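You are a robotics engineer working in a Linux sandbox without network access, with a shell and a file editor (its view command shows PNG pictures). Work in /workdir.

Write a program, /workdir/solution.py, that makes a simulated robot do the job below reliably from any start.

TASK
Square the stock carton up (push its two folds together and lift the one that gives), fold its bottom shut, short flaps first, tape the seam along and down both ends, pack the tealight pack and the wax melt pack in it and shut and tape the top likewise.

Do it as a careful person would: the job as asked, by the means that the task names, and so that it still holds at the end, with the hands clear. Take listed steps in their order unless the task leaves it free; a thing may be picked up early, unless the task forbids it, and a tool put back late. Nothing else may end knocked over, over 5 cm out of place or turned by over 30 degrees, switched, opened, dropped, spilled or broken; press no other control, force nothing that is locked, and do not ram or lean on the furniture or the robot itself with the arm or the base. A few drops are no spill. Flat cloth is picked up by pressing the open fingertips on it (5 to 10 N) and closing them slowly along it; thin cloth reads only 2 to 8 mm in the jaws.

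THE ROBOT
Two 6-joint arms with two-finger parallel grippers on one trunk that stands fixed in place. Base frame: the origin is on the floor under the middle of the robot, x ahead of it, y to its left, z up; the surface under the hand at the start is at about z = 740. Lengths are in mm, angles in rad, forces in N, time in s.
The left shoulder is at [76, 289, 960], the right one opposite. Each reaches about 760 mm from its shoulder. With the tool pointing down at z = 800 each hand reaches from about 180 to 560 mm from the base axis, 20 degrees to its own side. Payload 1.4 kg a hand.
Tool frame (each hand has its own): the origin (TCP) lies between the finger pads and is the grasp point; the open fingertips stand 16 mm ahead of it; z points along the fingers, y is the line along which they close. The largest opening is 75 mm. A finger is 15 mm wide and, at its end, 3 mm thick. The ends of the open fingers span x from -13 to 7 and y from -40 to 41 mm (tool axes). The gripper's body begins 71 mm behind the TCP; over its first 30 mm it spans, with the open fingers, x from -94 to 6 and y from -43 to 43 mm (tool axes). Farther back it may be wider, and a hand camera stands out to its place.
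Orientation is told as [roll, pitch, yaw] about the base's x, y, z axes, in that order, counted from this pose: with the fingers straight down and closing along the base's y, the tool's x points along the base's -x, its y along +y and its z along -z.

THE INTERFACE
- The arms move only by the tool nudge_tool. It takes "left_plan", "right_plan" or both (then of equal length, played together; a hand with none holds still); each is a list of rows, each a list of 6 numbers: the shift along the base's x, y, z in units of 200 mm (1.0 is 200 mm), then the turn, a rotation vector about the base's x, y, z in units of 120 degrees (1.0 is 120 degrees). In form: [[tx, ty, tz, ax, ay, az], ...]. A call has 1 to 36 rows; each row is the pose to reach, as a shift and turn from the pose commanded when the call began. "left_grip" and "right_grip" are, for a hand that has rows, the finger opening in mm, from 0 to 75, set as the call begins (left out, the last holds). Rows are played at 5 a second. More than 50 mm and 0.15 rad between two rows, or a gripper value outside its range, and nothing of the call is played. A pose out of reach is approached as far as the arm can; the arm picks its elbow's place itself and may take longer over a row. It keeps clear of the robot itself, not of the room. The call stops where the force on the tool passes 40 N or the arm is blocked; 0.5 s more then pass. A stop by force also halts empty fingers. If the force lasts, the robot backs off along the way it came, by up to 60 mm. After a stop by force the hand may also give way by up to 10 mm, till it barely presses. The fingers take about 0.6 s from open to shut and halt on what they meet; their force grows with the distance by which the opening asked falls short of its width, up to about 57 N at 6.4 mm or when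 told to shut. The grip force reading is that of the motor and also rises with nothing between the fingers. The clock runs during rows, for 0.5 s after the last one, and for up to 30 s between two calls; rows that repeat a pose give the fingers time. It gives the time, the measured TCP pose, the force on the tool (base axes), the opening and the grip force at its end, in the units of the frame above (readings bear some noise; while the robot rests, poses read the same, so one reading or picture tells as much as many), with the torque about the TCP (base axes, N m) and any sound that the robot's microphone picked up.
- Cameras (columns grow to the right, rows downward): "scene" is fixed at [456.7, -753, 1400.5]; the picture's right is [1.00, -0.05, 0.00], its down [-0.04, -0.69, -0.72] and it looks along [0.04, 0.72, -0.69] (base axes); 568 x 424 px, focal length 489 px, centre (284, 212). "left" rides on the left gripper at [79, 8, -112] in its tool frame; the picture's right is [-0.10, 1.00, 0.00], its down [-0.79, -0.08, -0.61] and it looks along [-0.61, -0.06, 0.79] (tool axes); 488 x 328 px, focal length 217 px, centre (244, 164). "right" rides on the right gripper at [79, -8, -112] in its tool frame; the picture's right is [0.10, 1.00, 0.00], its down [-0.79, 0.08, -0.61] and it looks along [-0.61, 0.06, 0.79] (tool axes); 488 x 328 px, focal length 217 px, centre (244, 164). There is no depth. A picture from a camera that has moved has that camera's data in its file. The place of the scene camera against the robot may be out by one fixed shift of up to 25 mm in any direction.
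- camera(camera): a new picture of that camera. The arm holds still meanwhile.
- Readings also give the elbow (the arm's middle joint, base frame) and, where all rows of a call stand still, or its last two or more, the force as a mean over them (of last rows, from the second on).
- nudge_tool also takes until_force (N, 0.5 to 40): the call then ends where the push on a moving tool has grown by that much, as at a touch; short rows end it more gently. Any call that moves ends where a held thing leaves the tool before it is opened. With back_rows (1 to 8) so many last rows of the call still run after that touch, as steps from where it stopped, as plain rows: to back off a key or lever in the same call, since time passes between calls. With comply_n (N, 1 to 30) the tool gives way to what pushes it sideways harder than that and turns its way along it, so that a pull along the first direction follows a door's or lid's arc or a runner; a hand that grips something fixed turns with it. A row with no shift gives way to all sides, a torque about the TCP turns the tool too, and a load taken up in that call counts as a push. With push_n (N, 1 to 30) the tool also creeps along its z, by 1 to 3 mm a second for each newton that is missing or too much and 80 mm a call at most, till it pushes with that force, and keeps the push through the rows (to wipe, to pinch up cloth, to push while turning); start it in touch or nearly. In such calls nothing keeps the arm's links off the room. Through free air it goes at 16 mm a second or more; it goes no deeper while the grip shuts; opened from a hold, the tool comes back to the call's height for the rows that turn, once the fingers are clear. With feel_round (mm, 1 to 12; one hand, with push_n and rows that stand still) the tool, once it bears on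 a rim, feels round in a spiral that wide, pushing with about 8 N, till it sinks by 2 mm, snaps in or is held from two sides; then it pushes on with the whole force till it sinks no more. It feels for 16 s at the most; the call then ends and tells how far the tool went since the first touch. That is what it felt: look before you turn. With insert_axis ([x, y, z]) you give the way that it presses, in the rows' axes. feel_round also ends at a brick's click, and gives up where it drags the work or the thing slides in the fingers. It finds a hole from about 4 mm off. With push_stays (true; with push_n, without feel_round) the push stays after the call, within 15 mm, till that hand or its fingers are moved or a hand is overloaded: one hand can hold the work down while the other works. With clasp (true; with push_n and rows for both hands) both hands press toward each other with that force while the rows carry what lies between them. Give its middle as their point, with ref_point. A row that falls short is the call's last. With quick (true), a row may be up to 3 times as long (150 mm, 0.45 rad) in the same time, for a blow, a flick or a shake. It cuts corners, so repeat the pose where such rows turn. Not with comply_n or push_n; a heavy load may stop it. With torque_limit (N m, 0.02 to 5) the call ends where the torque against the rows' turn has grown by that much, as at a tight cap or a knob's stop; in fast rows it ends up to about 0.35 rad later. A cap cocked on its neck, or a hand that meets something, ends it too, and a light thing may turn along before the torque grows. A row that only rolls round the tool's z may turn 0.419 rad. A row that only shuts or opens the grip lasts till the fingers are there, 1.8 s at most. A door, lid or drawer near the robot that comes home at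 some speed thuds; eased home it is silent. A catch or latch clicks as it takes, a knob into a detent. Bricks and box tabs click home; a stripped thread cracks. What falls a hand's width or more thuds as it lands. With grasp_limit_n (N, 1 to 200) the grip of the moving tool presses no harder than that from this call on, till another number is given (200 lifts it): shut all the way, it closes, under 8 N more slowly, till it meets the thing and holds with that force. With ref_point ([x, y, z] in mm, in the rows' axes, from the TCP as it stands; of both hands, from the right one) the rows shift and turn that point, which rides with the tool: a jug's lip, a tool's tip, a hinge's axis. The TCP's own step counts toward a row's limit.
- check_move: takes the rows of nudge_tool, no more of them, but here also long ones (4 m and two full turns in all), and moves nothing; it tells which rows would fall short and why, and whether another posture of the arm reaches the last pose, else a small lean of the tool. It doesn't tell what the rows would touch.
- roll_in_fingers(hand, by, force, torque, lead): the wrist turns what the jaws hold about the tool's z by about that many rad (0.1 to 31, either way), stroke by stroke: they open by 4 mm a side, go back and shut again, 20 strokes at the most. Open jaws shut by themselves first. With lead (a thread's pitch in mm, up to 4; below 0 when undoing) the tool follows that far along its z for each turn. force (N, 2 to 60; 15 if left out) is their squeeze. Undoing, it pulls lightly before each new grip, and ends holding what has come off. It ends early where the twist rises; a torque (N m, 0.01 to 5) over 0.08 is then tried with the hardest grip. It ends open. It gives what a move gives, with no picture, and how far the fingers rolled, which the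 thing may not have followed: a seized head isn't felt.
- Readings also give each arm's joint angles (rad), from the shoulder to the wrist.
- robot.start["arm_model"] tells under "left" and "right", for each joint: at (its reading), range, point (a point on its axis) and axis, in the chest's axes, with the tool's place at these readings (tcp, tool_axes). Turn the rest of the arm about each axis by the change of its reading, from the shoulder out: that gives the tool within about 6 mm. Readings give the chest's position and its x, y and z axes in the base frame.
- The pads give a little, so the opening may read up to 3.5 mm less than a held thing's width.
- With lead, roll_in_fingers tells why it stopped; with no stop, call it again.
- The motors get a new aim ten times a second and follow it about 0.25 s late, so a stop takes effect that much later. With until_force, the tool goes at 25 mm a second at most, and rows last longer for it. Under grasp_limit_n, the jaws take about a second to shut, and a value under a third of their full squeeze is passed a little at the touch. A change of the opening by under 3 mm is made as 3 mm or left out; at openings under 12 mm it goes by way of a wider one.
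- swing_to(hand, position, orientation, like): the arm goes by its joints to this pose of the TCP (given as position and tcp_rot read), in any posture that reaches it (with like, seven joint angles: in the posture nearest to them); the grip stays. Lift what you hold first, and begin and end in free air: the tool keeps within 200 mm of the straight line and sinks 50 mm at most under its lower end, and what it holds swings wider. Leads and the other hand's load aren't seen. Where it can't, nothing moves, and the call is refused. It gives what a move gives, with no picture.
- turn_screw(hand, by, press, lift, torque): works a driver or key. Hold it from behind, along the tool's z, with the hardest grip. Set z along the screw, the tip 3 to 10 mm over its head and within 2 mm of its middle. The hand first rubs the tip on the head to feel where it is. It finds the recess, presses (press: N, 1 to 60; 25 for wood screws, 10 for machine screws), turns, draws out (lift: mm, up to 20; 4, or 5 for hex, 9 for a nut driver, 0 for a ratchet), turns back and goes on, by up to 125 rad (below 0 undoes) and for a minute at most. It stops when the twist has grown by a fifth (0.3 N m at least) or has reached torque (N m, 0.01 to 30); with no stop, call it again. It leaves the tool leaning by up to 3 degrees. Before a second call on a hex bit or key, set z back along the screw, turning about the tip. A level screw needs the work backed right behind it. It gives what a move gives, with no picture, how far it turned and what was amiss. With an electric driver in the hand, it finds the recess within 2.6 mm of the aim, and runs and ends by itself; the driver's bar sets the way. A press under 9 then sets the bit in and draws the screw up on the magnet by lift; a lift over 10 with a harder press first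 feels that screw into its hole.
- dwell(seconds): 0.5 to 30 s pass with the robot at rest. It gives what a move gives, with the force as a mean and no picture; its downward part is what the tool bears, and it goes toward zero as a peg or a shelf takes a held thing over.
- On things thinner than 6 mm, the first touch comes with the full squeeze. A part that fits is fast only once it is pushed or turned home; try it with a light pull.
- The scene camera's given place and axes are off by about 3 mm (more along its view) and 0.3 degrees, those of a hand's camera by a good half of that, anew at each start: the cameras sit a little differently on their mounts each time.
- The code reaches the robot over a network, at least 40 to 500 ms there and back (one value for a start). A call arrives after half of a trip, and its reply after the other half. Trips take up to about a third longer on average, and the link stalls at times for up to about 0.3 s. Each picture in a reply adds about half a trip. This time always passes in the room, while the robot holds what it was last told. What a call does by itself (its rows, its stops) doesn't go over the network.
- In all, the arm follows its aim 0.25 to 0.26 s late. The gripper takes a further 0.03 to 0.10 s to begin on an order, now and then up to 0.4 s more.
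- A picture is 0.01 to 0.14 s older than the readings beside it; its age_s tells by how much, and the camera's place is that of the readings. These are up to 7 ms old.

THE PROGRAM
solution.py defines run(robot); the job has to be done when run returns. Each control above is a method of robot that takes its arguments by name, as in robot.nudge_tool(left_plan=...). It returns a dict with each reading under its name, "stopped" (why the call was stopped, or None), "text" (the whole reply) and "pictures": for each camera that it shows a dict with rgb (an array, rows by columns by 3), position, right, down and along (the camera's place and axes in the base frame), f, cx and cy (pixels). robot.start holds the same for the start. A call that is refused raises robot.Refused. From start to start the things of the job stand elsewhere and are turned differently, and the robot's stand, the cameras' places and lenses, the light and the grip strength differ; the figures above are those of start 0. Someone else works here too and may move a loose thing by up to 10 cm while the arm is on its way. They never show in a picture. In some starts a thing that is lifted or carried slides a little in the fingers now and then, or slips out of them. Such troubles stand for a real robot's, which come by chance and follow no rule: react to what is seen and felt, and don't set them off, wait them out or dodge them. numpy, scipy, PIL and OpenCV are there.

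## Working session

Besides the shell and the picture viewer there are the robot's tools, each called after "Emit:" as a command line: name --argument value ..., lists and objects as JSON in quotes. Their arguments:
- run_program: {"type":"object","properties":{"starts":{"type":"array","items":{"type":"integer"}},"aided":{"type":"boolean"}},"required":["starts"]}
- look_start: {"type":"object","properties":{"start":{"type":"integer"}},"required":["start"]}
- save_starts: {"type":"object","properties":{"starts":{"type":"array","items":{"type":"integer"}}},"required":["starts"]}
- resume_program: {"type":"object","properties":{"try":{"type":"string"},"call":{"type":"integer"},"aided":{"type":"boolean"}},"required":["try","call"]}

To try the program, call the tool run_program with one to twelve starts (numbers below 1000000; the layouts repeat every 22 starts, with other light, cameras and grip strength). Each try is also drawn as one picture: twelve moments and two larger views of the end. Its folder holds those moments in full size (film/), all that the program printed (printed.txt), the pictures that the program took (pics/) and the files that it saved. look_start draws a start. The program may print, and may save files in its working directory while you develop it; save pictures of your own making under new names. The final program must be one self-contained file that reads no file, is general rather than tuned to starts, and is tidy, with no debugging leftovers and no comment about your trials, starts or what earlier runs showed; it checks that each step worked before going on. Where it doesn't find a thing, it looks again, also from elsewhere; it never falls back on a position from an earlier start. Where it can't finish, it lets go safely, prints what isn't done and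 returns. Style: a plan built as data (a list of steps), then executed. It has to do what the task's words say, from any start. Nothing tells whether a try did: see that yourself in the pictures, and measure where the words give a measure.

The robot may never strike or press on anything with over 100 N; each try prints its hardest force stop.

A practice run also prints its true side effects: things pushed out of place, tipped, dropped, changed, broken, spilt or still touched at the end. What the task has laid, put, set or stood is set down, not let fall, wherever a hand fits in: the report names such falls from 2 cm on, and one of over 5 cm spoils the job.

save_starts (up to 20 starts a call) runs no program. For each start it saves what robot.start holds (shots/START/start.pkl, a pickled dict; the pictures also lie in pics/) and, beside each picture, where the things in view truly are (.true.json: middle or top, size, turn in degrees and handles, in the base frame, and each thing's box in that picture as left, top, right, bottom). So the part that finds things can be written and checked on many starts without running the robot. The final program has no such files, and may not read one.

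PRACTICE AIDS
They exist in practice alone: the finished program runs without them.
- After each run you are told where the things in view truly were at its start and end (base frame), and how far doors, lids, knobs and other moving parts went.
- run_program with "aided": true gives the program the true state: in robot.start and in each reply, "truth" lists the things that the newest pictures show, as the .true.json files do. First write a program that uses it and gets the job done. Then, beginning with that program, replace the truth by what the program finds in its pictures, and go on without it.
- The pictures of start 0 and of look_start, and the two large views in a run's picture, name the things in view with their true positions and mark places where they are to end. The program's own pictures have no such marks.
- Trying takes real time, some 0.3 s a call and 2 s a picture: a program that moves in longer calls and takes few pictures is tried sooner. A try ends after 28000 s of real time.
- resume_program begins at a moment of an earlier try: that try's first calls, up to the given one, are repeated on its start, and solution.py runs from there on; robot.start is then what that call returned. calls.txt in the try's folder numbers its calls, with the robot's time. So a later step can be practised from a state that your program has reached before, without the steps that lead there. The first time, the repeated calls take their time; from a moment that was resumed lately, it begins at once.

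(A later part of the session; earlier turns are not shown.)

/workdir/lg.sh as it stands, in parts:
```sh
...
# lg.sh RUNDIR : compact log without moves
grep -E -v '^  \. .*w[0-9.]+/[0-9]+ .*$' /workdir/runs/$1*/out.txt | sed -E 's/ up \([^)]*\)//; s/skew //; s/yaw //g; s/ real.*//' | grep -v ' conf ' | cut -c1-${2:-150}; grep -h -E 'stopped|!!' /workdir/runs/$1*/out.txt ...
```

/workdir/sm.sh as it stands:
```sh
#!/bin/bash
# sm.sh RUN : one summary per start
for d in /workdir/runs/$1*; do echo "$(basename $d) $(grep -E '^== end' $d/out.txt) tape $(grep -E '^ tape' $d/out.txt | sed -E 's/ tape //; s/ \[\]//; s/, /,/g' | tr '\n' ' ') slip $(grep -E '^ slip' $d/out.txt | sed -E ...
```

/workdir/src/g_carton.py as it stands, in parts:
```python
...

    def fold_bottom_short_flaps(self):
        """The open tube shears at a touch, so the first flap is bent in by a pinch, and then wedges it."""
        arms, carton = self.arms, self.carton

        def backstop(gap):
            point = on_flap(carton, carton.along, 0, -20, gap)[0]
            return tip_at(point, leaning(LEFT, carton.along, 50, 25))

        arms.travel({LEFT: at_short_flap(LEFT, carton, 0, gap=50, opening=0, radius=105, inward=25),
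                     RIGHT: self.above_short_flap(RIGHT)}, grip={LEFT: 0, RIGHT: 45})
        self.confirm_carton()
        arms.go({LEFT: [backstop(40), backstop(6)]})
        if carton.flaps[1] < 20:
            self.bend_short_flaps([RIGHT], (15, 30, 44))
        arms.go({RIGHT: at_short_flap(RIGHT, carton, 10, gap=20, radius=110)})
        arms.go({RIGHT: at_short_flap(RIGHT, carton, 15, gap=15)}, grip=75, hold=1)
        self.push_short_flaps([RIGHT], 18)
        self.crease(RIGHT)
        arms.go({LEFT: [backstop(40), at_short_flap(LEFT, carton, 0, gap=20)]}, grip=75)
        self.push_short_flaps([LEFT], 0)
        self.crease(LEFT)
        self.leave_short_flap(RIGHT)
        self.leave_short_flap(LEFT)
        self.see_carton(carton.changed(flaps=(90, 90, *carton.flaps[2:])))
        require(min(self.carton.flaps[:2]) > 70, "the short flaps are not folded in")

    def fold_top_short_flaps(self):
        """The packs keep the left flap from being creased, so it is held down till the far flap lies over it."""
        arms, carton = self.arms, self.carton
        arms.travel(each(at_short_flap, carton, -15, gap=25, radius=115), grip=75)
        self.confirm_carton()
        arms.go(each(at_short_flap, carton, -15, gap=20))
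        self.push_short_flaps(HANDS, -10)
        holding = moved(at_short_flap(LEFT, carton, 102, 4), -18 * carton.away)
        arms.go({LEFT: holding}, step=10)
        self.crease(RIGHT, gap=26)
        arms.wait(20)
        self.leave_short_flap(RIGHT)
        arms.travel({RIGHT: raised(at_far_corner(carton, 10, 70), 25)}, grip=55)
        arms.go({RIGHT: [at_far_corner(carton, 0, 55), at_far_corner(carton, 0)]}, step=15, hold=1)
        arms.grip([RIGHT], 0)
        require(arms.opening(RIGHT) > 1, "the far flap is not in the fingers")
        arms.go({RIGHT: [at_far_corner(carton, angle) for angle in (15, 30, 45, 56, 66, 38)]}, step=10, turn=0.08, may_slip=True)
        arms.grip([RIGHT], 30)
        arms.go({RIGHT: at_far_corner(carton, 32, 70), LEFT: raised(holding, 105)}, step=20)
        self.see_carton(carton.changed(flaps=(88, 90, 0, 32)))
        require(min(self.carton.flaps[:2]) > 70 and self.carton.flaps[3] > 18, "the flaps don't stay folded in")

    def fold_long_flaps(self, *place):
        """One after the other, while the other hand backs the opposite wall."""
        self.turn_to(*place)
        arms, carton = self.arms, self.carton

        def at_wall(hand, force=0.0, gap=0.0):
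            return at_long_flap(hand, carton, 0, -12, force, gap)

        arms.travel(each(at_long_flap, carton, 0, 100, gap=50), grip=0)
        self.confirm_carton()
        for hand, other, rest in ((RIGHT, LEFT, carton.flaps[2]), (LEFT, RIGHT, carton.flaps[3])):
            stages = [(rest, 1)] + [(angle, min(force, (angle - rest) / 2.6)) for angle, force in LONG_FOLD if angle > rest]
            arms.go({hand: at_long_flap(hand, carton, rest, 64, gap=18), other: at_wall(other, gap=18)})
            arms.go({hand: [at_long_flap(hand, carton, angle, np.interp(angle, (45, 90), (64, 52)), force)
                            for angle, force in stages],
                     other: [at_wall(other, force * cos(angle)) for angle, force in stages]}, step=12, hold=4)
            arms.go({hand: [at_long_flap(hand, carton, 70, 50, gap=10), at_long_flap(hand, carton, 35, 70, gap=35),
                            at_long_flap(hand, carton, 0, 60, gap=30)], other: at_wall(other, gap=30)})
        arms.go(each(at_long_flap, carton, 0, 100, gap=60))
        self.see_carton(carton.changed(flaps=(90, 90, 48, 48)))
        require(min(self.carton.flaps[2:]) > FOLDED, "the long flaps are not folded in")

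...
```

Emit:
run_program --starts '[10,11,12,13,14,15]' --aided true

```text
start 10: the program ran to its end; ended at 890 s after 422 calls; force stops 0; side effects: none; picture: runs/068_start10/film.png
truly, at the start (base frame, mm): stock carton middle [497.0, -201.0, 742.0], turned -78.0 degrees; tealight pack middle [418.0, 133.0, 760.0], turned 67.0 degrees; stock carton inside top [453.0, -210.0, 823.0], turned -78.0 degrees; wax melt pack middle [519.0, 56.0, 758.0], turned 108.0 degrees; stock carton left bottom flap middle [405.0, -190.0, 748.0], turned to 0.0 degrees (shut 90.0, open 0.0); stock carton front bottom flap middle [407.0, -220.0, 742.0], turned to 0.0 degrees (shut 90.0, open 0.0); stock carton left wall middle [490.0, -172.0, 748.0], turned to 2.0 degrees (shut 90.0, open 0.0); stock carton back bottom flap middle [441.0, -377.0, 751.0], turned to 0.0 degrees (shut 90.0, open 0.0); stock carton left top flap middle [576.0, -153.0, 748.0], turned to 0.0 degrees (shut 90.0, open 0.0); stock carton back wall middle [530.0, -357.0, 751.0], turned to 178.0 degrees (shut 90.0, open 0.0); stock carton front top flap middle [586.0, -182.0, 742.0], turned to 0.0 degrees (shut 90.0, open 0.0); stock carton back top flap middle [619.0, -338.0, 751.0], turned to 0.0 degrees (shut 90.0, open 0.0)
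truly, at the end (base frame, mm): stock carton middle [548.0, -36.0, 792.0], turned -89.0 degrees; stock carton right top flap middle [466.0, -111.0, 837.0], turned to 92.7 degrees (shut 90.0, open 0.0); stock carton right wall middle [468.0, -152.0, 792.0], turned to 87.6 degrees (shut 90.0, open 0.0); stock carton back top flap middle [426.0, -44.0, 843.0], turned to 90.2 degrees (shut 90.0, open 0.0); stock carton left wall middle [465.0, 72.0, 792.0], turned to 87.6 degrees (shut 90.0, open 0.0); stock carton left top flap middle [467.0, 31.0, 839.0], turned to 90.0 degrees (shut 90.0, open 0.0); stock carton back wall middle [385.0, -44.0, 792.0], turned to 92.4 degrees (shut 90.0, open 0.0); stock carton front top flap middle [508.0, -36.0, 843.0], turned to 90.3 degrees (shut 90.0, open 0.0); blue tape gun middle [502.0, -595.0, 769.0], turned 9.0 degrees
truly, parts that move: stock carton left bottom flap turns from 90 (shut) to 0 (open) degrees: 0 at the start, -0.9 to 159.5 on the way, 89.7 at the end; stock carton front bottom flap turns from 90 (shut) to 0 (open) degrees: 0 at the start, -1.5 to 90.4 on the way, 90 at the end; stock carton left wall turns from 90 (shut) to 0 (open) degrees: 2 at the start, 2 to 135 on the way, 87.6 at the end; stock carton back bottom flap turns from 90 (shut) to 0 (open) degrees: 0 at the start, 0 to 90.5 on the way, 90 at the end; stock carton left top flap turns from 90 (shut) to 0 (open) degrees: 0 at the start, -17.7 to 115.2 on the way, 90 at the end; stock carton back wall turns from 90 (shut) to 0 (open) degrees: 178 at the start, 45 to 178 on the way, 92.4 at the end; stock carton front top flap turns from 90 (shut) to 0 (open) degrees: 0 at the start, -2.2 to 90.3 on the way, 90.3 at the end; stock carton back top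 flap turns from 90 (shut) to 0 (open) degrees: 0 at the start, -1.8 to 90.3 on the way, 90.2 at the end

start 11: the program ran to its end; ended at 963 s after 524 calls; force stops 0; side effects: none; picture: runs/068_start11/film.png
truly, at the start (base frame, mm): tealight pack middle [363.0, 115.0, 760.0], turned 99.0 degrees; stock carton inside top [494.0, -140.0, 823.0], turned -113.0 degrees; wax melt pack middle [600.0, 87.0, 758.0], turned -24.0 degrees; stock carton back bottom flap middle [389.0, -269.0, 751.0], turned to 0.0 degrees (shut 90.0, open 0.0); stock carton right bottom flap middle [381.0, -299.0, 745.0], turned to -0.0 degrees (shut 90.0, open 0.0); stock carton back wall middle [473.0, -305.0, 751.0], turned to 178.0 degrees (shut 90.0, open 0.0); stock carton right wall middle [462.0, -333.0, 745.0], turned to 2.0 degrees (shut 90.0, open 0.0); stock carton front bottom flap middle [451.0, -122.0, 742.0], turned to 0.0 degrees (shut 90.0, open 0.0); stock carton left bottom flap middle [466.0, -96.0, 748.0], turned to 0.0 degrees (shut 90.0, open 0.0); stock carton back top flap middle [558.0, -340.0, 751.0], turned to 0.0 degrees (shut 90.0, open 0.0); stock carton right top flap middle [542.0, -366.0, 745.0], turned to -0.0 degrees (shut 90.0, open 0.0); stock carton left wall middle [547.0, -129.0, 748.0], turned to 2.0 degrees (shut 90.0, open 0.0); stock carton front top flap middle [619.0, -192.0, 742.0], turned to 0.0 degrees (shut 90.0, open 0.0); stock carton left top flap middle [627.0, -163.0, 748.0], turned to 0.0 degrees (shut 90.0, open 0.0)
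truly, at the end (base frame, mm): stock carton middle [553.0, -37.0, 792.0], turned -96.0 degrees; stock carton right top flap middle [462.0, -103.0, 837.0], turned to 93.7 degrees (shut 90.0, open 0.0); stock carton right wall middle [460.0, -143.0, 792.0], turned to 87.6 degrees (shut 90.0, open 0.0); stock carton back top flap middle [430.0, -31.0, 843.0], turned to 90.3 degrees (shut 90.0, open 0.0); stock carton left wall middle [482.0, 79.0, 792.0], turned to 87.6 degrees (shut 90.0, open 0.0); stock carton left top flap middle [480.0, 39.0, 839.0], turned to 90.0 degrees (shut 90.0, open 0.0); stock carton back wall middle [389.0, -27.0, 792.0], turned to 92.4 degrees (shut 90.0, open 0.0); stock carton front top flap middle [512.0, -33.0, 843.0], turned to 90.3 degrees (shut 90.0, open 0.0)
truly, parts that move: stock carton back bottom flap turns from 90 (shut) to 0 (open) degrees: 0 at the start, 0 to 90.4 on the way, 90 at the end; stock carton right bottom flap turns from 90 (shut) to 0 (open) degrees: -0 at the start, -5.3 to 159.6 on the way, 89.7 at the end; stock carton back wall turns from 90 (shut) to 0 (open) degrees: 178 at the start, 45 to 178 on the way, 92.4 at the end; stock carton right wall turns from 90 (shut) to 0 (open) degrees: 2 at the start, 2 to 135 on the way, 87.6 at the end; stock carton front bottom flap turns from 90 (shut) to 0 (open) degrees: 0 at the start, -4.5 to 90.4 on the way, 90.2 at the end; stock carton left bottom flap turns from 90 (shut) to 0 (open) degrees: 0 at the start, -2.1 to 152.6 on the way, 89.7 at the end; stock carton back top flap turns from 90 (shut) to 0 (open) degrees: 0 at the start, -4.1 to 90.4 on the way, 90.3 at the end; stock carton right top flap turns from 90 (shut) to 0 (open) degrees: -0 at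 the start, -18.4 to 154 on the way, 93.7 at the end
Could not fold the bottom's long flaps: the long flaps are not folded in
Could not fold the bottom's long flaps: the long flaps are not folded in
Could not pack the wax melt pack: a pose was out of reach
Could not fold the top's short flaps: a short flap doesn't go down
Could not tape the top: stopped in row 6 (right hand): the held thing left the tool; the commanded pose is now the measured one

start 12: the program ran to its end; ended at 391 s after 233 calls; force stops 1, the hardest at 40 N; side effects: wk carton front bottom is still touched; picture: runs/068_start12/film.png
truly, at the start (base frame, mm): stock carton middle [501.0, 32.0, 742.0], turned -92.0 degrees; tealight pack middle [516.0, 253.0, 760.0], turned 102.0 degrees; stock carton inside top [456.0, 34.0, 823.0], turned -92.0 degrees; wax melt pack middle [708.0, 231.0, 758.0], turned -140.0 degrees; stock carton back bottom flap middle [403.0, -124.0, 751.0], turned to 0.0 degrees (shut 90.0, open 0.0); stock carton front bottom flap middle [409.0, 36.0, 742.0], turned to 0.0 degrees (shut 90.0, open 0.0); stock carton back wall middle [494.0, -128.0, 751.0], turned to 178.0 degrees (shut 90.0, open 0.0); stock carton left bottom flap middle [415.0, 66.0, 748.0], turned to 0.0 degrees (shut 90.0, open 0.0); stock carton left wall middle [502.0, 62.0, 748.0], turned to 2.0 degrees (shut 90.0, open 0.0); stock carton back top flap middle [586.0, -131.0, 751.0], turned to 0.0 degrees (shut 90.0, open 0.0); stock carton front top flap middle [592.0, 28.0, 742.0], turned to 0.0 degrees (shut 90.0, open 0.0); stock carton left top flap middle [589.0, 59.0, 748.0], turned to 0.0 degrees (shut 90.0, open 0.0)
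truly, at the end (base frame, mm): stock carton middle [343.0, -230.0, 866.0], turned -90.0 degrees; tealight pack middle [465.0, 420.0, 760.0], turned -179.0 degrees; wax melt pack middle [462.0, 330.0, 758.0], turned -180.0 degrees; stock carton front bottom flap middle [339.0, -230.0, 957.0], turned to -1.0 degrees (shut 90.0, open 0.0); stock carton right bottom flap middle [425.0, -307.0, 903.0], turned to 107.9 degrees (shut 90.0, open 0.0); stock carton right wall middle [424.0, -346.0, 869.0], turned to 87.5 degrees (shut 90.0, open 0.0); stock carton back bottom flap middle [503.0, -238.0, 963.0], turned to -0.1 degrees (shut 90.0, open 0.0); stock carton left bottom flap middle [421.0, -143.0, 950.0], turned to 31.6 degrees (shut 90.0, open 0.0); stock carton back wall middle [506.0, -238.0, 872.0], turned to 92.5 degrees (shut 90.0, open 0.0); stock carton left wall middle [425.0, -122.0, 869.0], turned to 87.5 degrees (shut 90.0, open 0.0); stock carton right top flap middle [427.0, -346.0, 782.0], turned to 0.2 degrees (shut 90.0, open 0.0); stock carton front top flap middle [346.0, -230.0, 775.0], turned to -0.6 degrees (shut 90.0, open 0.0); stock carton back top flap middle [509.0, -238.0, 781.0], turned to 1.3 degrees (shut 90.0, open 0.0); stock carton left top flap middle [428.0, -122.0, 782.0], turned to 0.3 degrees (shut 90.0, open 0.0); blue tape gun middle [607.0, -446.0, 769.0], turned 9.0 degrees
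truly, parts that move: stock carton back bottom flap turns from 90 (shut) to 0 (open) degrees: 0 at the start, -0.3 to 0 on the way, -0.1 at the end; stock carton front bottom flap turns from 90 (shut) to 0 (open) degrees: 0 at the start, -6.3 to 0.4 on the way, -1 at the end; stock carton back wall turns from 90 (shut) to 0 (open) degrees: 178 at the start, 45 to 178 on the way, 92.5 at the end; stock carton left bottom flap turns from 90 (shut) to 0 (open) degrees: 0 at the start, -5.4 to 58.8 on the way, 31.6 at the end; stock carton left wall turns from 90 (shut) to 0 (open) degrees: 2 at the start, 2 to 135 on the way, 87.5 at the end; stock carton back top flap turns from 90 (shut) to 0 (open) degrees: 0 at the start, 0 to 4.6 on the way, 1.3 at the end; stock carton front top flap turns from 90 (shut) to 0 (open) degrees: 0 at the start, -1.6 to 2 on the way, -0.6 at the end; stock carton left top flap turns from 90 (shut) to 0 (open) degrees: 0 at the start, 0 to 0.3 on the way, 0.3 at the end
Could not fold the bottom's short flaps: the short flaps are not folded in
Could not fold the bottom's short flaps: the short flaps are not folded in
Could not fold the bottom's short flaps: stopped in row 19 (left hand): the force on the tool passed its limit at 40 N (the readings are from after the stop); the commanded pose is now the measured one
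Could not fold the bottom's short flaps: a short flap doesn't go down
Not done: fold the bottom's short flaps; fold the bottom's long flaps; tape the bottom; lay the carton on its side; stand it on its bottom; spread the top's short flaps; pack the tealight pack; pack the wax melt pack; fold the top's short flaps; fold the top's long flaps; tape the top; put the tape gun back

start 13: the program ran to its end; ended at 824 s after 437 calls; force stops 0; side effects: none; picture: runs/068_start13/film.png
truly, at the start (base frame, mm): tealight pack middle [496.0, 52.0, 760.0], turned -30.0 degrees; stock carton inside top [482.0, -128.0, 823.0], turned -123.0 degrees; wax melt pack middle [493.0, 261.0, 758.0], turned -14.0 degrees; stock carton back bottom flap middle [356.0, -238.0, 751.0], turned to 0.0 degrees (shut 90.0, open 0.0); stock carton right bottom flap middle [343.0, -265.0, 745.0], turned to -0.0 degrees (shut 90.0, open 0.0); stock carton front bottom flap middle [442.0, -103.0, 742.0], turned to 0.0 degrees (shut 90.0, open 0.0); stock carton left bottom flap middle [462.0, -80.0, 748.0], turned to 0.0 degrees (shut 90.0, open 0.0); stock carton back wall middle [433.0, -287.0, 751.0], turned to 178.0 degrees (shut 90.0, open 0.0); stock carton right wall middle [417.0, -312.0, 745.0], turned to 2.0 degrees (shut 90.0, open 0.0); stock carton left wall middle [536.0, -127.0, 748.0], turned to 2.0 degrees (shut 90.0, open 0.0); stock carton back top flap middle [510.0, -336.0, 751.0], turned to 0.0 degrees (shut 90.0, open 0.0); stock carton right top flap middle [491.0, -359.0, 745.0], turned to -0.0 degrees (shut 90.0, open 0.0); stock carton front top flap middle [596.0, -201.0, 742.0], turned to 0.0 degrees (shut 90.0, open 0.0); stock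 carton left top flap middle [609.0, -174.0, 748.0], turned to 0.0 degrees (shut 90.0, open 0.0)
truly, at the end (base frame, mm): stock carton middle [550.0, -31.0, 792.0], turned -87.0 degrees; stock carton right top flap middle [471.0, -109.0, 838.0], turned to 91.9 degrees (shut 90.0, open 0.0); stock carton right wall middle [475.0, -150.0, 792.0], turned to 87.6 degrees (shut 90.0, open 0.0); stock carton back top flap middle [428.0, -43.0, 843.0], turned to 90.2 degrees (shut 90.0, open 0.0); stock carton back wall middle [387.0, -45.0, 792.0], turned to 92.4 degrees (shut 90.0, open 0.0); stock carton left wall middle [463.0, 74.0, 792.0], turned to 87.6 degrees (shut 90.0, open 0.0); stock carton left top flap middle [467.0, 33.0, 839.0], turned to 90.0 degrees (shut 90.0, open 0.0); stock carton front top flap middle [510.0, -33.0, 843.0], turned to 90.3 degrees (shut 90.0, open 0.0); blue tape gun middle [504.0, -543.0, 769.0], turned 10.0 degrees
truly, parts that move: stock carton back bottom flap turns from 90 (shut) to 0 (open) degrees: 0 at the start, 0 to 90.5 on the way, 90 at the end; stock carton right bottom flap turns from 90 (shut) to 0 (open) degrees: -0 at the start, -1.9 to 159.3 on the way, 89.7 at the end; stock carton front bottom flap turns from 90 (shut) to 0 (open) degrees: 0 at the start, -1.5 to 90.4 on the way, 90 at the end; stock carton left bottom flap turns from 90 (shut) to 0 (open) degrees: 0 at the start, -4.7 to 160.6 on the way, 89.7 at the end; stock carton back wall turns from 90 (shut) to 0 (open) degrees: 178 at the start, 45 to 178 on the way, 92.4 at the end; stock carton right wall turns from 90 (shut) to 0 (open) degrees: 2 at the start, 2 to 135 on the way, 87.6 at the end; stock carton left wall turns from 90 (shut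) to 0 (open) degrees: 2 at the start, 2 to 135 on the way, 87.6 at the end; stock carton back top flap turns from 90 (shut) to 0 (open) degrees: 0 at the start, -3 to 90.3 on the way, 90.2 at the end

start 14: the program ran to its end; ended at 1024 s after 460 calls; force stops 0; side effects: none; picture: runs/068_start14/film.png
truly, at the start (base frame, mm): stock carton middle [525.0, -159.0, 742.0], turned -107.0 degrees; tealight pack middle [582.0, 51.0, 760.0], turned 149.0 degrees; stock carton inside top [483.0, -146.0, 823.0], turned -107.0 degrees; wax melt pack middle [739.0, 185.0, 758.0], turned 57.0 degrees; stock carton right bottom flap middle [386.0, -314.0, 745.0], turned to -0.0 degrees (shut 90.0, open 0.0); stock carton back bottom flap middle [391.0, -285.0, 751.0], turned to 0.0 degrees (shut 90.0, open 0.0); stock carton back wall middle [478.0, -312.0, 751.0], turned to 178.0 degrees (shut 90.0, open 0.0); blue tape gun middle [552.0, -541.0, 769.0], turned 10.0 degrees; stock carton back top flap middle [565.0, -339.0, 751.0], turned to 0.0 degrees (shut 90.0, open 0.0)
truly, at the end (base frame, mm): stock carton middle [567.0, -32.0, 792.0], turned -90.0 degrees; stock carton right top flap middle [484.0, -107.0, 838.0], turned to 91.2 degrees (shut 90.0, open 0.0); stock carton right wall middle [486.0, -148.0, 792.0], turned to 87.6 degrees (shut 90.0, open 0.0); stock carton back top flap middle [444.0, -39.0, 843.0], turned to 90.2 degrees (shut 90.0, open 0.0); stock carton left wall middle [484.0, 76.0, 792.0], turned to 87.6 degrees (shut 90.0, open 0.0); stock carton back wall middle [403.0, -40.0, 792.0], turned to 92.4 degrees (shut 90.0, open 0.0); stock carton left top flap middle [486.0, 35.0, 839.0], turned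 to 90.0 degrees (shut 90.0, open 0.0); stock carton front top flap middle [526.0, -32.0, 843.0], turned to 90.3 degrees (shut 90.0, open 0.0); blue tape gun middle [551.0, -546.0, 769.0], turned 9.0 degrees
truly, parts that move: stock carton right bottom flap turns from 90 (shut) to 0 (open) degrees: -0 at the start, -1.7 to 160.9 on the way, 89.7 at the end; stock carton back bottom flap turns from 90 (shut) to 0 (open) degrees: 0 at the start, 0 to 90.5 on the way, 90 at the end; stock carton back wall turns from 90 (shut) to 0 (open) degrees: 178 at the start, 45 to 178 on the way, 92.4 at the end; stock carton back top flap turns from 90 (shut) to 0 (open) degrees: 0 at the start, -1.4 to 90.3 on the way, 90.2 at the end; stock carton front bottom flap turns from 90 (shut) to 0 (open) degrees: 0 at the start, -1.5 to 90.5 on the way, 90 at the end; stock carton left bottom flap turns from 90 (shut) to 0 (open) degrees: 0 at the start, -2.6 to 157.1 on the way, 89.7 at the end; stock carton left wall turns from 90 (shut) to 0 (open) degrees: 2 at the start, 2 to 135 on the way, 87.6 at the end; stock carton front top flap turns from 90 (shut) to 0 (open) degrees: 0 at the start, -2.8 to 90.3 on the way, 90.3 at the end
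Could not pack the wax melt pack: stopped in row 4 (left hand): the held thing left the tool; the commanded pose is now the measured one

start 15: the program ran to its end; ended at 839 s after 430 calls; force stops 0; side effects: none; picture: runs/068_start15/film.png
truly, at the start (base frame, mm): stock carton middle [354.0, -166.0, 742.0], turned -85.0 degrees; tealight pack middle [408.0, 130.0, 760.0], turned -120.0 degrees; stock carton inside top [310.0, -171.0, 823.0], turned -85.0 degrees; wax melt pack middle [608.0, 167.0, 758.0], turned -15.0 degrees; stock carton left bottom flap middle [264.0, -145.0, 748.0], turned to 0.0 degrees (shut 90.0, open 0.0); stock carton left wall middle [352.0, -136.0, 748.0], turned to 2.0 degrees (shut 90.0, open 0.0); stock carton front bottom flap middle [263.0, -175.0, 742.0], turned to 0.0 degrees (shut 90.0, open 0.0); stock carton left top flap middle [439.0, -128.0, 748.0], turned to 0.0 degrees (shut 90.0, open 0.0); stock carton front top flap middle [445.0, -158.0, 742.0], turned to 0.0 degrees (shut 90.0, open 0.0); stock carton back bottom flap middle [278.0, -334.0, 751.0], turned to 0.0 degrees (shut 90.0, open 0.0); stock carton back wall middle [369.0, -326.0, 751.0], turned to 178.0 degrees (shut 90.0, open 0.0); stock carton back top flap middle [460.0, -317.0, 751.0], turned to 0.0 degrees (shut 90.0, open 0.0)
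truly, at the end (base frame, mm): stock carton middle [546.0, -35.0, 792.0], turned -92.0 degrees; stock carton right top flap middle [461.0, -107.0, 838.0], turned to 92.0 degrees (shut 90.0, open 0.0); stock carton right wall middle [461.0, -147.0, 792.0], turned to 87.6 degrees (shut 90.0, open 0.0); stock carton back top flap middle [423.0, -38.0, 843.0], turned to 90.2 degrees (shut 90.0, open 0.0); stock carton left wall middle [467.0, 76.0, 792.0], turned to 87.6 degrees (shut 90.0, open 0.0); stock carton left top flap middle [468.0, 35.0, 839.0], turned to 90.0 degrees (shut 90.0, open 0.0); stock carton back wall middle [383.0, -37.0, 792.0], turned to 92.4 degrees (shut 90.0, open 0.0); stock carton front top flap middle [506.0, -34.0, 843.0], turned to 90.3 degrees (shut 90.0, open 0.0); blue tape gun middle [454.0, -592.0, 769.0], turned 10.0 degrees
truly, parts that move: stock carton left bottom flap turns from 90 (shut) to 0 (open) degrees: 0 at the start, -0.3 to 157.5 on the way, 89.7 at the end; stock carton left wall turns from 90 (shut) to 0 (open) degrees: 2 at the start, 2 to 135 on the way, 87.6 at the end; stock carton front bottom flap turns from 90 (shut) to 0 (open) degrees: 0 at the start, -1.5 to 90.4 on the way, 90 at the end; stock carton left top flap turns from 90 (shut) to 0 (open) degrees: 0 at the start, -18.1 to 114.1 on the way, 90 at the end; stock carton front top flap turns from 90 (shut) to 0 (open) degrees: 0 at the start, -3.6 to 90.3 on the way, 90.3 at the end; stock carton back bottom flap turns from 90 (shut) to 0 (open) degrees: 0 at the start, 0 to 90.5 on the way, 90 at the end; stock carton back wall turns from 90 (shut) to 0 (open) degrees: 178 at the start, 45 to 178 on the way, 92.4 at the end; stock carton back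 top flap turns from 90 (shut) to 0 (open) degrees: 0 at the start, -1.6 to 90.3 on the way, 90.2 at the end
Could not set the packs aside: something is in the fingers' way
```

```bash
cd /workdir && ./sm.sh 068; grep -E "^ cal|^ err" runs/068_start12/out.txt runs/068_start11/out.txt | cut -c1-220; sed -n '/== 5 /,$p' runs/068_start12/out.txt | grep -v back_off | sed -E 's/fold_bottom_short_flaps/fbs/; s/ w[0-9.]+\/[0-9]+//g' | cut -c1-165 | sed -n '9,62p'
```

```text
068_start10 == end call 422 real 982 tape [1.0,1.0,1.0] [1.0,1.0,1.0]  slip (3,4,1).78 (10,1,-1).69 (3,3,0).62 (6,-0,-0).77 (3,3,1).64 (4,3,1).84 
068_start11 == end call 524 real 1081 tape [1.0,1.0,1.0] [1.0,1.0,1.0]  slip (0,-0,4).59 (2,2,-2).76 (1,11,3).76 (4,1,-0).82 (4,3,1).72 (4,-1,3).61 
  !! reach see_pack:976 left -0.19 [[-0.64, 0.37, 1.48, 1.43, 1.19, -2.24]]
068_start12 == end call 233 real 392 tape  slip (-2,2,-0).77 (3,3,1).84 
  !! reach fold_bottom_short_flaps:1350 right -0.19 [[-0.27, 0.88, 0.49, 1.73, 0.86, -0.43]]
  !! reach fold_bottom_short_flaps:1350 right -0.37 [[-0.35, 1.03, 0.24, 1.91, 0.86, -0.55]]
  !! reach fold_bottom_short_flaps:1351 right -0.14 [[-0.35, 0.95, 0.54, 1.68, 0.86, -0.54]]
  !! reach push_short_flaps:1321 right -0.00 [[-0.31, 0.83, 0.79, 1.54, 0.85, -0.5]]
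068_start13 == end call 437 real 948 tape [1.0,1.0,1.0] [1.0,1.0,1.0]  slip (3,3,1).78 (0,-0,-1).80 (1,2,-0).68 (1,-1,-0).85 (1,1,1).68 (3,0,2).63 
068_start14 == end call 460 real 1086 tape [1.0,1.0,1.0] [1.0,1.0,1.0]  slip (-1,0,1).80 (4,1,-1).77 (9,3,1).64 (3,3,-0).76 (2,8,3).74 (3,4,1).86 
068_start15 == end call 430 real 961 tape [1.0,1.0,1.0] [1.0,1.0,1.0]  slip (1,2,2).79 (2,1,-1).82 (2,3,-1).75 (2,0,-1).88 (2,2,-0).73 (3,-3,6).57 
runs/068_start12/out.txt: cal {'left': array([ 0.5, -0.1,  0.3,  1.4,  0.7, -1.4,  1.3, -1.2, -0.1]), 'right': array([-0.3,  0.6,  0.6,  3.1, -2. ,  1.2,  2.3,  1.2,  0.7])} edge 374.0
runs/068_start12/out.txt: err carton (-9,-2,0) -1.0 ('(-5,-2)', -0.7) ('(-6,-5)', -0.9) ('(-15,-1)', -0.9)
runs/068_start11/out.txt: cal {'left': array([-1. ,  0.5,  0.4,  2. , -1.4, -1.4,  0.3,  0.1,  0.3]), 'right': array([ 0.1, -0.1,  0.1, -1.5, -0.1, -1.3,  1. ,  1.2,  0.3])} edge 282.0
runs/068_start11/out.txt: err carton (-1,7,0) 1.4 ('(-9,3)', 1.5) ('(-8,9)', 0.9) ('(9,7)', 1.5)
  . stand_up:1237 c102 t180 |L(447,63,969) e(-0,-1,2) F(-2,3,2) 
  . stand_up:1238 c103 t182 |L(447,60,969) e(-0,-3,2) F(1,0,1) 
  . stand_up:1236 c104 t184 |R(425,-156,988) e(-1,3,-1) F(-3,-2,-2) 
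  . stand_up:1237 c105 t187 |R(438,-159,967) e(0,1,0) F(0,0,3) 
  . stand_up:1238 c106 t188 |R(439,-157,968) e(1,3,1) F(1,-0,3) 
  . stand_up:1239 c107 t191 |L(468,49,993) e(-1,-2,0) F(-9,5,-4) |R(471,-170,991) e(2,1,-1) F(-8,-1,-5) 
  . stand_up:1240 c108 t192 |L(468,49,976) e(1,-3,1) F(1,-1,2) |R(469,-170,973) e(2,1,-2) F(0,1,1) 
  . stand_up:1241 c109 t194 |L(468,49,976) e(1,-3,1) F(0,0,1) |R(467,-171,971) e(0,1,-4) F(2,2,2) 
  . stand_up:1242 c110 t196 |L(466,50,1049) e(-1,-2,-2) F(6,-4,5) |R(468,-173,1051) e(1,-1,0) F(6,2,5) 
  . see_carton:956 c111 t198 |L(369,78,1082) e(-0,-1,-2) F(-2,-0,-1) |R(370,-198,1084) e(1,1,-0) F(3,0,0) 
 carton #34 see_ q0.81 (447,-69,871) yaw 2 skew 2 (4,3,-3,2) TRUE (458,-73,869) yaw 3 up (3,0,-100) a 88 top 0/0/1/0 bot 0/1/0/-0
== 6 fold the bottom's short flaps call 113 t198 real 206 cpu 13
  . fbs:1344 c114 t201 |L(424,100,1036) e(-0,0,-1) F(7,-2,3) |R(451,-179,1045) e(-1,-0,-2) F(-2,-2,0) 
 conf #36 q0.85 (3,3,-0,0,-0,-0,0,2) TRUE (458,-73,869) yaw 3 up (3,0,-100) a 88 top 0/0/1/0 bot 0/1/0/-0
  . fbs:1347 c117 t204 |L(434,60,906) e(-1,-1,-1) F(-5,3,0) 
  . bend_short_flaps:1305 c118 t205 |R(452,-179,986) e(0,1,-0) F(5,2,2) 
  . bend_short_flaps:1306 c119 t207 |R(451,-180,986) e(0,1,-0) F(2,1,2) 
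  . bend_short_flaps:1308 c120 t210 |R(451,-128,969) e(2,5,1) F(-5,-7,-0) 
  . bend_short_flaps:1309 c121 t211 |R(451,-132,971) e(1,1,3) F(-2,-5,-1) 
  . bend_short_flaps:1310 c122 t212 |R(451,-124,1013) e(2,1,-0) F(3,3,0) 
  . fbs:1350 c123 t216 |R(436,-223,1020) e(-0,-0,-1) F(-1,2,1) 
  . fbs:1351 c124 t217 |R(439,-220,977) e(3,-1,-0) F(1,-1,2) 
  . push_short_flaps:1321 c125 t221 |R(433,-174,894) e(11,14,12) F(2,0,5) box(460,-72)4 a88 122/1/0/-0 
  . crease:1326 c126 t222 |R(434,-172,893) e(5,9,9) F(-3,-1,4) box(459,-79)5 a88 128/1/0/-0 
  . crease:1326 c127 t223 |R(437,-175,891) e(5,7,8) F(-2,-1,-0) box(460,-82)6 a86 143/1/0/-0 
  . crease:1326 c129 t226 |R(438,-179,889) e(4,3,5) F(-6,-1,1) box(461,-80)6 a86 159/1/0/-0 brushed row 3 (right hand): 
  . fbs:1354 c130 t228 |L(423,102,974) e(-1,-1,-1) F(0,1,-3) 
  . push_short_flaps:1321 c131 t232 |L(413,61,870) e(1,5,-5) F(1,2,0) box(459,-100)9 a84 159/3/0/-0 
  . crease:1326 c132 t234 |L(418,55,877) e(-1,10,-3) F(-3,6,1) box(460,-97)9 a86 159/2/0/-0 
  . crease:1326 c133 t235 |L(421,51,880) e(-2,6,-1) F(-8,7,0) box(459,-93)9 a86 159/2/0/-0 
  . crease:1326 c134 t236 |L(423,46,881) e(-2,3,-2) F(-9,6,-2) box(459,-93)9 a86 159/3/0/-0 
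  . leave_short_flap:1332 c135 t237 |R(436,-174,895) e(2,-1,-1) F(1,0,-1) box(458,-94)8 a87 116/2/0/-0 
  . leave_short_flap:1333 c136 t239 |R(439,-243,1009) e(1,-1,0) F(-8,2,-3) box(459,-95)8 a87 114/2/0/-0 
  . leave_short_flap:1332 c137 t240 |L(427,34,896) e(1,-0,-0) F(8,-6,0) box(464,-121)10 a88 104/2/0/-0 
  . leave_short_flap:1333 c138 t242 |L(421,102,1007) e(-3,-1,-2) F(7,-2,2) box(464,-122)10 a88 104/2/0/-0 
  . see_carton:956 c139 t244 |L(346,68,1084) e(2,-2,0) F(2,-1,1) |R(344,-208,1083) e(1,0,-1) F(1,-0,-2) 
 carton #38 see_ q0.85 (454,-117,871) yaw 10 skew 3 (1,91,11,-1) TRUE (464,-122,871) yaw 10 up (0,0,-100) a 88 top 0/0/0/1 bot 104/2/0/-0
PRINT Could not fold the bottom's short flaps: the short flaps are not folded in
  . see_carton:956 c146 t251 |L(350,23,1084) e(-1,1,-0) F(-5,5,-6) |R(351,-256,1083) e(0,-0,-1) F(4,1,2) 
 carton #40 see_ q0.84 (454,-119,871) yaw 10 skew 3 (2,91,8,-0) TRUE (464,-122,871) yaw 10 up (0,0,-100) a 88 top 0/0/0/1 bot 104/2/0/-0
== 6 fold the bottom's short flaps call 148 t251 real 258 cpu 14
  . fbs:1344 c149 t254 |L(411,46,1036) e(1,1,-0) F(7,-4,4) |R(473,-228,1048) e(-0,-0,1) F(-2,-1,-1) 
 conf #42 q0.90 (1,2,1,0,0,1,-4,-1) TRUE (464,-122,871) yaw 10 up (0,0,-100) a 88 top 0/0/0/1 bot 104/2/0/-0
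  . fbs:1347 c152 t256 |L(427,10,906) e(1,1,-1) F(-5,3,1) 
  . fbs:1350 c153 t258 |R(465,-274,1022) e(0,-1,1) F(-4,2,-2) 
  . fbs:1351 c154 t260 |R(465,-271,974) e(1,-2,-3) F(8,-2,2) 
  . push_short_flaps:1321 c155 t264 |R(446,-231,890) e(-1,6,6) F(-1,0,4) box(464,-122)10 a87 131/2/0/-0 
  . crease:1326 c156 t265 |R(453,-227,885) e(0,4,-0) F(-0,-0,0) box(467,-133)12 a87 135/2/0/-0 
  . crease:1326 c157 t266 |R(454,-229,884) e(-1,3,-0) F(2,0,2) box(467,-136)13 a86 148/2/0/-0 
  . crease:1326 c158 t267 |R(456,-232,883) e(-1,-0,-1) F(-0,-1,-1) box(467,-133)14 a86 161/2/0/-0 
  . fbs:1354 c159 t269 |L(410,49,975) e(0,0,1) F(-1,1,-4) 
  . push_short_flaps:1321 c160 t274 |L(423,-2,921) e(18,-7,49) F(-0,6,16) box(468,-153)16 a83 161/4/0/-0 
  . crease:1326 c161 t275 |L(410,0,876) e(-3,8,-3) F(-4,3,-1) box(464,-149)18 a83 161/3/0/-0 
  . crease:1326 c163 t278 |L(414,-4,879) e(-2,3,-0) F(-5,6,-0) box(463,-146)18 a83 161/3/0/-0 brushed row 1 (right hand): 
```

```bash
cd /workdir && sed -n '/== 6 /,/== 8 /p' runs/068_start11/out.txt | grep -v -E "back_off|see_carton:" | sed -E 's/fold_bottom_short_flaps/fbs/; s/fold_long_flaps/flf/; s/ w[0-9.]+\/[0-9]+//g; s/ up \([-0-9,]+\)//' | cut -c1-150 | sed -n '11,62p'
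```

```text
  . fbs:1351 c117 t201 |R(420,-200,977) e(-0,-1,0) F(1,-2,2) 
  . push_short_flaps:1321 c118 t205 |R(416,-155,894) e(9,13,12) F(0,1,5) box(433,-54)-1 a89 117/-0/0/-0 
  . crease:1326 c119 t206 |R(418,-153,891) e(4,8,7) F(2,-0,3) box(432,-60)0 a88 126/-0/0/-0 
  . crease:1326 c120 t208 |R(423,-157,888) e(5,5,6) F(0,0,1) box(435,-57)1 a87 143/-0/0/-0 
  . crease:1326 c121 t209 |R(423,-159,887) e(4,2,4) F(-3,-2,1) box(436,-54)2 a86 158/-0/0/-0 
  . fbs:1354 c122 t210 |L(422,124,974) e(1,0,-0) F(-2,1,-3) 
  . push_short_flaps:1321 c123 t215 |L(435,49,928) e(28,-26,51) F(-2,3,14) box(440,-71)0 a86 159/72/-4/-0 
  . crease:1326 c124 t216 |L(435,44,906) e(21,-20,25) F(-1,0,4) box(439,-66)0 a88 159/120/-2/-0 
  . crease:1326 c125 t218 |L(434,44,905) e(17,-20,24) F(-4,3,1) box(438,-60)1 a88 160/130/-2/-0 
  . crease:1326 c126 t219 |L(433,49,902) e(14,-14,19) F(-1,1,4) box(438,-58)1 a89 159/152/-2/-0 
  . leave_short_flap:1332 c127 t220 |R(422,-151,896) e(1,2,-0) F(0,1,-0) box(438,-58)1 a89 113/152/-2/-0 
  . leave_short_flap:1333 c128 t222 |R(421,-223,1009) e(1,-1,0) F(-4,2,-4) box(438,-58)1 a89 97/153/-2/-0 
  . leave_short_flap:1332 c129 t223 |L(426,49,900) e(5,-5,4) F(3,-1,-0) box(437,-57)2 a88 97/118/-1/-0 
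  . leave_short_flap:1333 c130 t224 |L(418,123,1003) e(-3,-0,-5) F(-1,1,-3) box(437,-56)2 a88 97/95/-1/-0 
 carton #40 see_ q0.94 (434,-52,871) yaw 3 skew 2 (92,90,0,-0) TRUE (437,-56,871) yaw 2 a 88 top -0/0/0/1 bot 97/95/-1/-0
== 7 fold the bottom's long flaps call 133 t227 real 247 cpu 14
  . clasp:1248 c134 t230 |L(418,120,1004) e(1,-0,1) F(4,-2,2) |R(435,-225,1003) e(-1,0,-0) F(1,1,2) 
 conf #42 q0.90 (2,-2,-1,1,0,1,-1,-0) TRUE (437,-56,871) yaw 2 a 88 top -0/0/0/1 bot 97/95/-1/-0
  . clasp:1250 c137 t232 |L(424,76,895) e(2,0,1) F(-5,4,-0) |R(435,-181,894) e(0,-0,1) F(3,-2,2) 
  . clasp:1251 c138 t234 |L(426,68,899) e(5,33,-17) F(-7,12,-1) |R(433,-173,896) e(11,-31,-10) F(4,-11,2) 
  . turn_to:1266 c139 t238 |L(389,5,901) e(-29,34,-35) F(-10,12,3) |R(575,-162,892) e(47,-40,4) F(-1,-6,1) 
  . turn_to:1268 c140 t240 |L(355,7,894) e(0,-1,-1) F(5,-2,0) |R(585,-166,887) e(0,-1,-1) F(-12,3,1) 
  . turn_to:1269 c141 t241 |L(309,-11,995) e(1,0,1) F(-1,3,-4) |R(583,-215,982) e(-1,-0,-4) F(2,0,-1) 
 carton #44 see_ q0.91 (480,-71,871) yaw 55 skew 2 (92,89,-1,-1) TRUE (480,-77,871) yaw 53 a 88 top -0/0/-0/1 bot 97/95/-1/-0
  . flf:1392 c145 t249 |L(558,48,1031) e(1,-0,-0) F(-10,1,-4) |R(400,-190,1034) e(-0,0,-0) F(5,1,2) box(480,-77)53 a88 97/95/-1/-0 
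 conf #46 q0.94 (1,-3,-0,0,0,-0,-1,1) TRUE (480,-77,871) yaw 53 a 88 top -0/0/-0/1 bot 97/95/-1/-0
  . flf:1396 c148 t250 |R(417,-164,998) e(-2,0,-0) F(0,-2,1) |L(541,23,914) e(2,2,-6) F(6,-1,0) box(480,-77)53 a88 97/95/-1/-0 
  . flf:1397 c149 t256 |R(459,-107,931) e(33,17,47) F(1,-0,10) |L(530,10,917) e(1,3,-2) F(2,-1,-1) box(478,-68)48 a88 96/93/90/0 
  . flf:1400 c150 t258 |R(413,-173,993) e(1,1,-1) F(6,1,2) |L(547,32,918) e(1,1,-1) F(-9,2,-1) box(482,-64)48 a88 96/92/48/0 
  . flf:1396 c151 t259 |L(541,23,996) e(1,0,1) F(-6,1,-3) |R(418,-165,922) e(-0,-1,0) F(0,-2,2) box(482,-64)48 a88 96/92/48/0 
  . flf:1397 c152 t264 |L(510,-3,885) e(36,12,15) F(7,2,3) |R(421,-156,915) e(-8,-6,-8) F(-2,-2,3) box(468,-78)48 a88 96/89/48/12 
  . flf:1400 c153 t267 |L(547,30,992) e(2,-1,0) F(-14,3,-5) |R(408,-174,920) e(-4,0,-2) F(4,2,1) box(462,-96)44 a88 96/89/47/12 
  . flf:1402 c154 t269 |L(563,57,1031) e(0,0,-0) F(-14,2,-6) |R(395,-200,1037) e(1,-1,3) F(-2,2,-3) box(462,-96)44 a88 96/89/47/12 
 carton #48 see_ q0.95 (461,-91,871) yaw 46 skew 2 (85,89,52,13) TRUE (462,-96,871) yaw 44 a 88 top -0/0/1/-1 bot 96/89/47/12
PRINT Could not fold the bottom's long flaps: the long flaps are not folded in
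 carton #50 see_ q0.96 (460,-92,871) yaw 46 skew 2 (85,85,48,13) TRUE (462,-96,871) yaw 44 a 88 top -0/0/1/-1 bot 96/89/47/12
== 7 fold the bottom's long flaps call 162 t277 real 291 cpu 15
  . clasp:1248 c163 t281 |L(334,27,1005) e(1,0,1) F(5,-2,3) |R(573,-220,997) e(-1,-1,-1) F(-9,4,-2) 
 conf #52 q0.96 (1,-3,-0,0,0,-0,-0,-2) TRUE (462,-96,871) yaw 44 a 88 top -0/0/1/-1 bot 96/89/47/12
  . clasp:1250 c166 t283 |L(368,-2,896) e(1,1,1) F(-6,4,-1) |R(543,-190,885) e(-0,-2,-4) F(10,-2,-1) 
  . clasp:1251 c167 t285 |L(372,-4,897) e(-39,31,-39) F(-12,11,3) |R(539,-188,886) e(41,-36,-4) F(14,-10,-2) 
  . turn_to:1266 c168 t287 |L(384,1,897) e(-35,28,-39) F(-3,2,4) |R(572,-163,885) e(46,-41,-3) F(1,-6,-0) 
  . turn_to:1268 c169 t289 |L(356,10,895) e(1,2,0) F(7,-4,-0) |R(585,-165,886) e(-0,0,-2) F(-12,3,-0) 
  . turn_to:1269 c170 t291 |L(308,-10,995) e(-0,1,1) F(1,1,-3) |R(583,-216,977) e(-1,-1,-9) F(-4,3,-3) 
 carton #54 see_ q0.99 (479,-72,871) yaw 54 skew 2 (85,80,53,13) TRUE (480,-79,871) yaw 52 a 88 top -0/0/1/0 bot 96/89/47/12
  . flf:1392 c174 t298 |L(558,46,1031) e(-0,1,0) F(-2,-0,1) |R(397,-190,1034) e(-0,0,0) F(4,0,2) box(480,-79)52 a88 96/89/47/12 
 conf #56 q0.94 (2,-4,-1,-0,0,-0,-4,1) TRUE (480,-79,871) yaw 52 a 88 top -0/0/1/0 bot 96/89/47/12
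  . flf:1396 c177 t300 |R(452,-117,991) e(1,-1,1) F(-3,-4,-1) |L(541,20,919) e(1,1,-1) F(2,1,2) box(480,-79)52 a88 96/89/47/12 
  . flf:1397 c178 t304 |R(459,-106,931) e(36,20,46) F(2,1,10) |L(527,3,916) e(-2,-1,-3) F(3,-2,-1) box(478,-80)52 a88 96/90/90/12 
  . flf:1400 c179 t306 |R(410,-173,993) e(1,1,-1) F(5,1,3) |L(548,28,918) e(1,-0,-1) F(-8,2,-0) box(481,-79)52 a88 96/90/50/12 
  . flf:1396 c180 t307 |L(534,6,999) e(2,-1,1) F(5,-1,-1) |R(415,-164,923) e(-1,0,1) F(0,-1,1) box(481,-79)52 a88 96/90/50/12 
  . flf:1397 c181 t312 |L(524,-15,930) e(49,3,60) F(3,5,13) |R(420,-154,915) e(-7,-4,-7) F(-0,-1,3) box(476,-84)51 a88 96/89/50/13 
```

```bash
cd /workdir && sed -n '/== 13 /,/== 15 /p' runs/068_start11/out.txt | grep -v -E "back_off|see_carton:" | sed -E 's/fold_top_short_flaps/fts/; s/ w[0-9.]+\/[0-9]+//g; s/ up \([-0-9,]+\)//' | cut -c1-150 | grep -E -B7 -A3 "PRINT"; grep -B7 -A22 "PRINT Could not tape" runs/068_start11/out.txt | cut -c1-175
```

```text
 seat #100 True (-12,-2,12)
  . put_in:1449 c344 t610 |L(451,111,986) e(0,-0,-3) F(-2,2,-3) box(453,96)-6 a88 -12/-12/0/1 
 seat #101 True (-3,8,14)
 conf #102 q0.72 (-3,0,-0,0,0,0,-4,0) TRUE (453,96,793) yaw -6 a 88 top -12/-12/0/1 bot 90/90/90/90
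  . put_in:1452 c347 t613 |L(420,120,827) e(-2,0,-4) F(-3,2,0) box(453,96)-6 a88 -12/-12/0/1 
  . put_in:1454 c348 t615 |L(430,114,794) e(8,-4,14) F(-3,2,5) box(453,96)-6 a88 -12/-12/-2/1 the left forearm leant on something, up to 5 N
  . put_in:1455 c349 t617 |L(430,114,796) e(0,0,0) F(0,-0,0) box(453,96)-6 a88 -12/-12/-2/1 brushed out of reach left hand out of reach, approached as
PRINT Could not pack the wax melt pack: a pose was out of reach
 carton #104 see_ q0.94 (445,102,794) yaw -5 skew -3 (-11,-12,5,2) TRUE (449,97,793) yaw -7 a 88 top -12/-12/0/-1 bot 90/90/90/90
== 13 pack the wax melt pack call 357 t625 real 680 cpu 21
  . put_in:1417 c358 t628 |R(331,-298,1010) e(1,2,-0) F(3,1,3) box(449,97)-7 a88 -12/-12/0/-1 
--
 conf #111 q0.94 (-2,-0,0,-0,-1,0,0,-3) TRUE (449,97,793) yaw -7 a 88 top -12/-12/0/-1 bot 90/90/90/90
  . fts:1367 c372 t649 |L(447,291,893) e(1,0,3) F(-0,1,3) |R(413,-87,891) e(0,-1,1) F(0,-1,0) box(449,97)-7 a88 -12/-12/0/-1 
  . push_short_flaps:1321 c373 t654 |L(433,202,820) e(7,-18,11) F(0,-2,4) |R(423,11,865) e(22,37,68) F(-6,-3,21) box(448,98)-7 a88 68/111/0/-1 
  . fts:1370 c374 t655 |L(423,202,833) e(14,-10,10) F(4,-1,1) box(448,97)-7 a88 68/100/0/-1 
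  . crease:1326 c375 t657 |R(430,11,861) e(19,24,58) F(-8,-6,18) box(453,104)-5 a88 72/100/0/-1 
  . crease:1326 c376 t658 |R(437,7,857) e(22,20,54) F(-9,-8,17) box(457,108)-3 a88 77/100/0/-1 
  . crease:1326 c377 t659 |R(437,7,856) e(20,15,49) F(-7,-6,16) box(458,111)-2 a88 79/99/0/-1 
PRINT Could not fold the top's short flaps: a short flap doesn't go down
 carton #113 see_ q0.95 (455,118,794) yaw -1 skew -3 (60,44,-0,1) TRUE (459,113,793) yaw -2 a 88 top 43/58/0/-1 bot 90/90/-/90
== 14 fold the top's short flaps call 384 t668 real 718 cpu 22
  . fts:1365 c385 t671 |L(443,325,937) e(2,1,1) F(-8,-5,-2) |R(436,-88,936) e(-0,1,-0) F(3,0,1) box(459,113)-2 a88 43/58/0/-1 
  . hold_down:1470 c432 t776 |L(423,20,885) e(13,-10,20) F(-1,1,3) w75.0/0 box(490,-30)54 a88 94/89/57/63 
  . hold_down:1472 c433 t781 |L(406,29,847) e(84,-68,83) F(-3,4,24) w44.7/0 box(490,-29)54 a88 94/90/90/90 
  . take_gun:1090 c434 t788 |R(385,-558,861) e(-0,-0,-1) F(-2,4,0) w60.2/0 
 gun #127 q0.98 (409,-506,48) TRUE (408,-507,769) 47.0 tilt 0
  . take_gun:1100 c436 t790 |R(383,-559,761) e(-2,-1,-1) F(1,1,2) w60.2/0 
  . take_gun:1102 c437 t791 |R(382,-558,759) e(-3,0,-3) F(-1,0,3) w21.8/53 
  . take_gun:1105 c438 t794 |R(392,-558,840) e(0,0,0) F(-0,-0,1) w0.0/37 stopped in row 6 (right hand): the held thing left the tool; the commanded pose is now the measured on
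PRINT Could not tape the top: stopped in row 6 (right hand): the held thing left the tool; the commanded pose is now the measured one
  . back_off:1592 c439 t795 |R(392,-559,841) e(0,-0,1) F(-0,0,-2) w15.0/0 
  . back_off:1594 c440 t797 |R(391,-559,959) e(1,0,-1) F(-1,2,-2) w15.0/0 
  . back_off:1592 c441 t798 |L(419,22,864) e(-0,-1,0) F(-1,3,6) w60.1/0 
  . back_off:1594 c442 t800 |L(378,49,955) e(-11,6,-14) F(0,1,-4) w60.2/0 
  . see_carton:956 c443 t806 |L(375,119,991) e(-11,5,-16) F(-6,2,-3) w60.2/0 |R(386,-166,1007) e(0,-2,-1) F(6,0,3) w15.0/0 
 carton #129 see_ q0.95 (494,-27,794) yaw 55 skew -3 (88,86,56,55) TRUE (495,-34,792) yaw 53 up (0,0,100) a 88 top 94/89/53/53 bot 90/90/-/90
== 16 tape the top call 447 t808 real 870 cpu 24
  . hold_down:1468 c448 t810 |L(427,20,960) e(0,1,-0) F(6,-5,2) w75.0/0 box(495,-34)53 a88 94/89/53/53 
 conf #130 q0.98 (-4,-4,0,-0,-0,1,-2,-2) TRUE (495,-34,792) yaw 53 up (0,0,100) a 88 top 94/89/53/53 bot 90/90/-/90
  . hold_down:1470 c450 t812 |L(426,18,883) e(10,-10,18) F(0,-0,7) w75.0/0 box(495,-34)53 a88 94/89/59/65 
  . hold_down:1472 c451 t817 |L(410,27,847) e(83,-68,84) F(-3,2,24) w44.8/0 box(494,-33)53 a88 94/90/90/90 
  . take_gun:1090 c452 t824 |R(386,-559,861) e(1,-1,-1) F(-2,3,-0) w59.5/0 
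 gun #131 q1.00 (411,-517,49) TRUE (409,-518,769) 48.0 tilt 0
  . take_gun:1100 c454 t826 |R(386,-570,762) e(-2,-1,-0) F(1,0,2) w59.5/0 
  . take_gun:1102 c455 t827 |R(385,-571,761) e(-3,-1,-1) F(-2,2,2) w21.8/53 
  . take_gun:1105 c456 t829 |R(387,-572,850) e(-9,-5,-14) F(-1,1,-7) w21.8/53 
  . seal:1573 c457 t837 |R(680,-147,1113) e(3,1,-36) F(-17,-0,-8) w21.8/53 
 slip #132 (4,1,-0) q0.82 TRUE centre (6,-10,6) handle (-87,-25,7) tilt 91
  . draw_tape:1510 c459 t838 |R(671,-140,1039) e(-2,0,-40) F(2,0,0) w21.8/52 read(-145,-0,2)-9 true(-126,6,2)-11 tilt90 box(494,-33)54 a88 94/90/90/90 
  . draw_tape:1511 c460 t840 |R(669,-138,989) e(-3,-2,-37) F(6,-1,-3) w21.8/53 read(-144,2,-49)-9 true(-124,6,-49)-11 tilt90 box(494,-33)54 a88 94/90/90/90 
  . draw_tape:1512 c461 t842 |R(655,-128,992) e(38,-40,3) F(7,-5,-4) w22.1/53 |L(414,26,851) e(59,-49,78) F(-8,6,23) w44.8/0 read(-131,3,-48)-8 true(-126,5,-50)-7 tilt91 box(4
  . draw_tape:1516 c462 t843 |R(661,-128,1003) e(37,-35,-7) F(5,-3,-4) w22.1/53 read(-131,3,-35)-9 true(-124,9,-37)-8 tilt90 box(494,-33)53 a88 94/90/90/90 heard: rip
```

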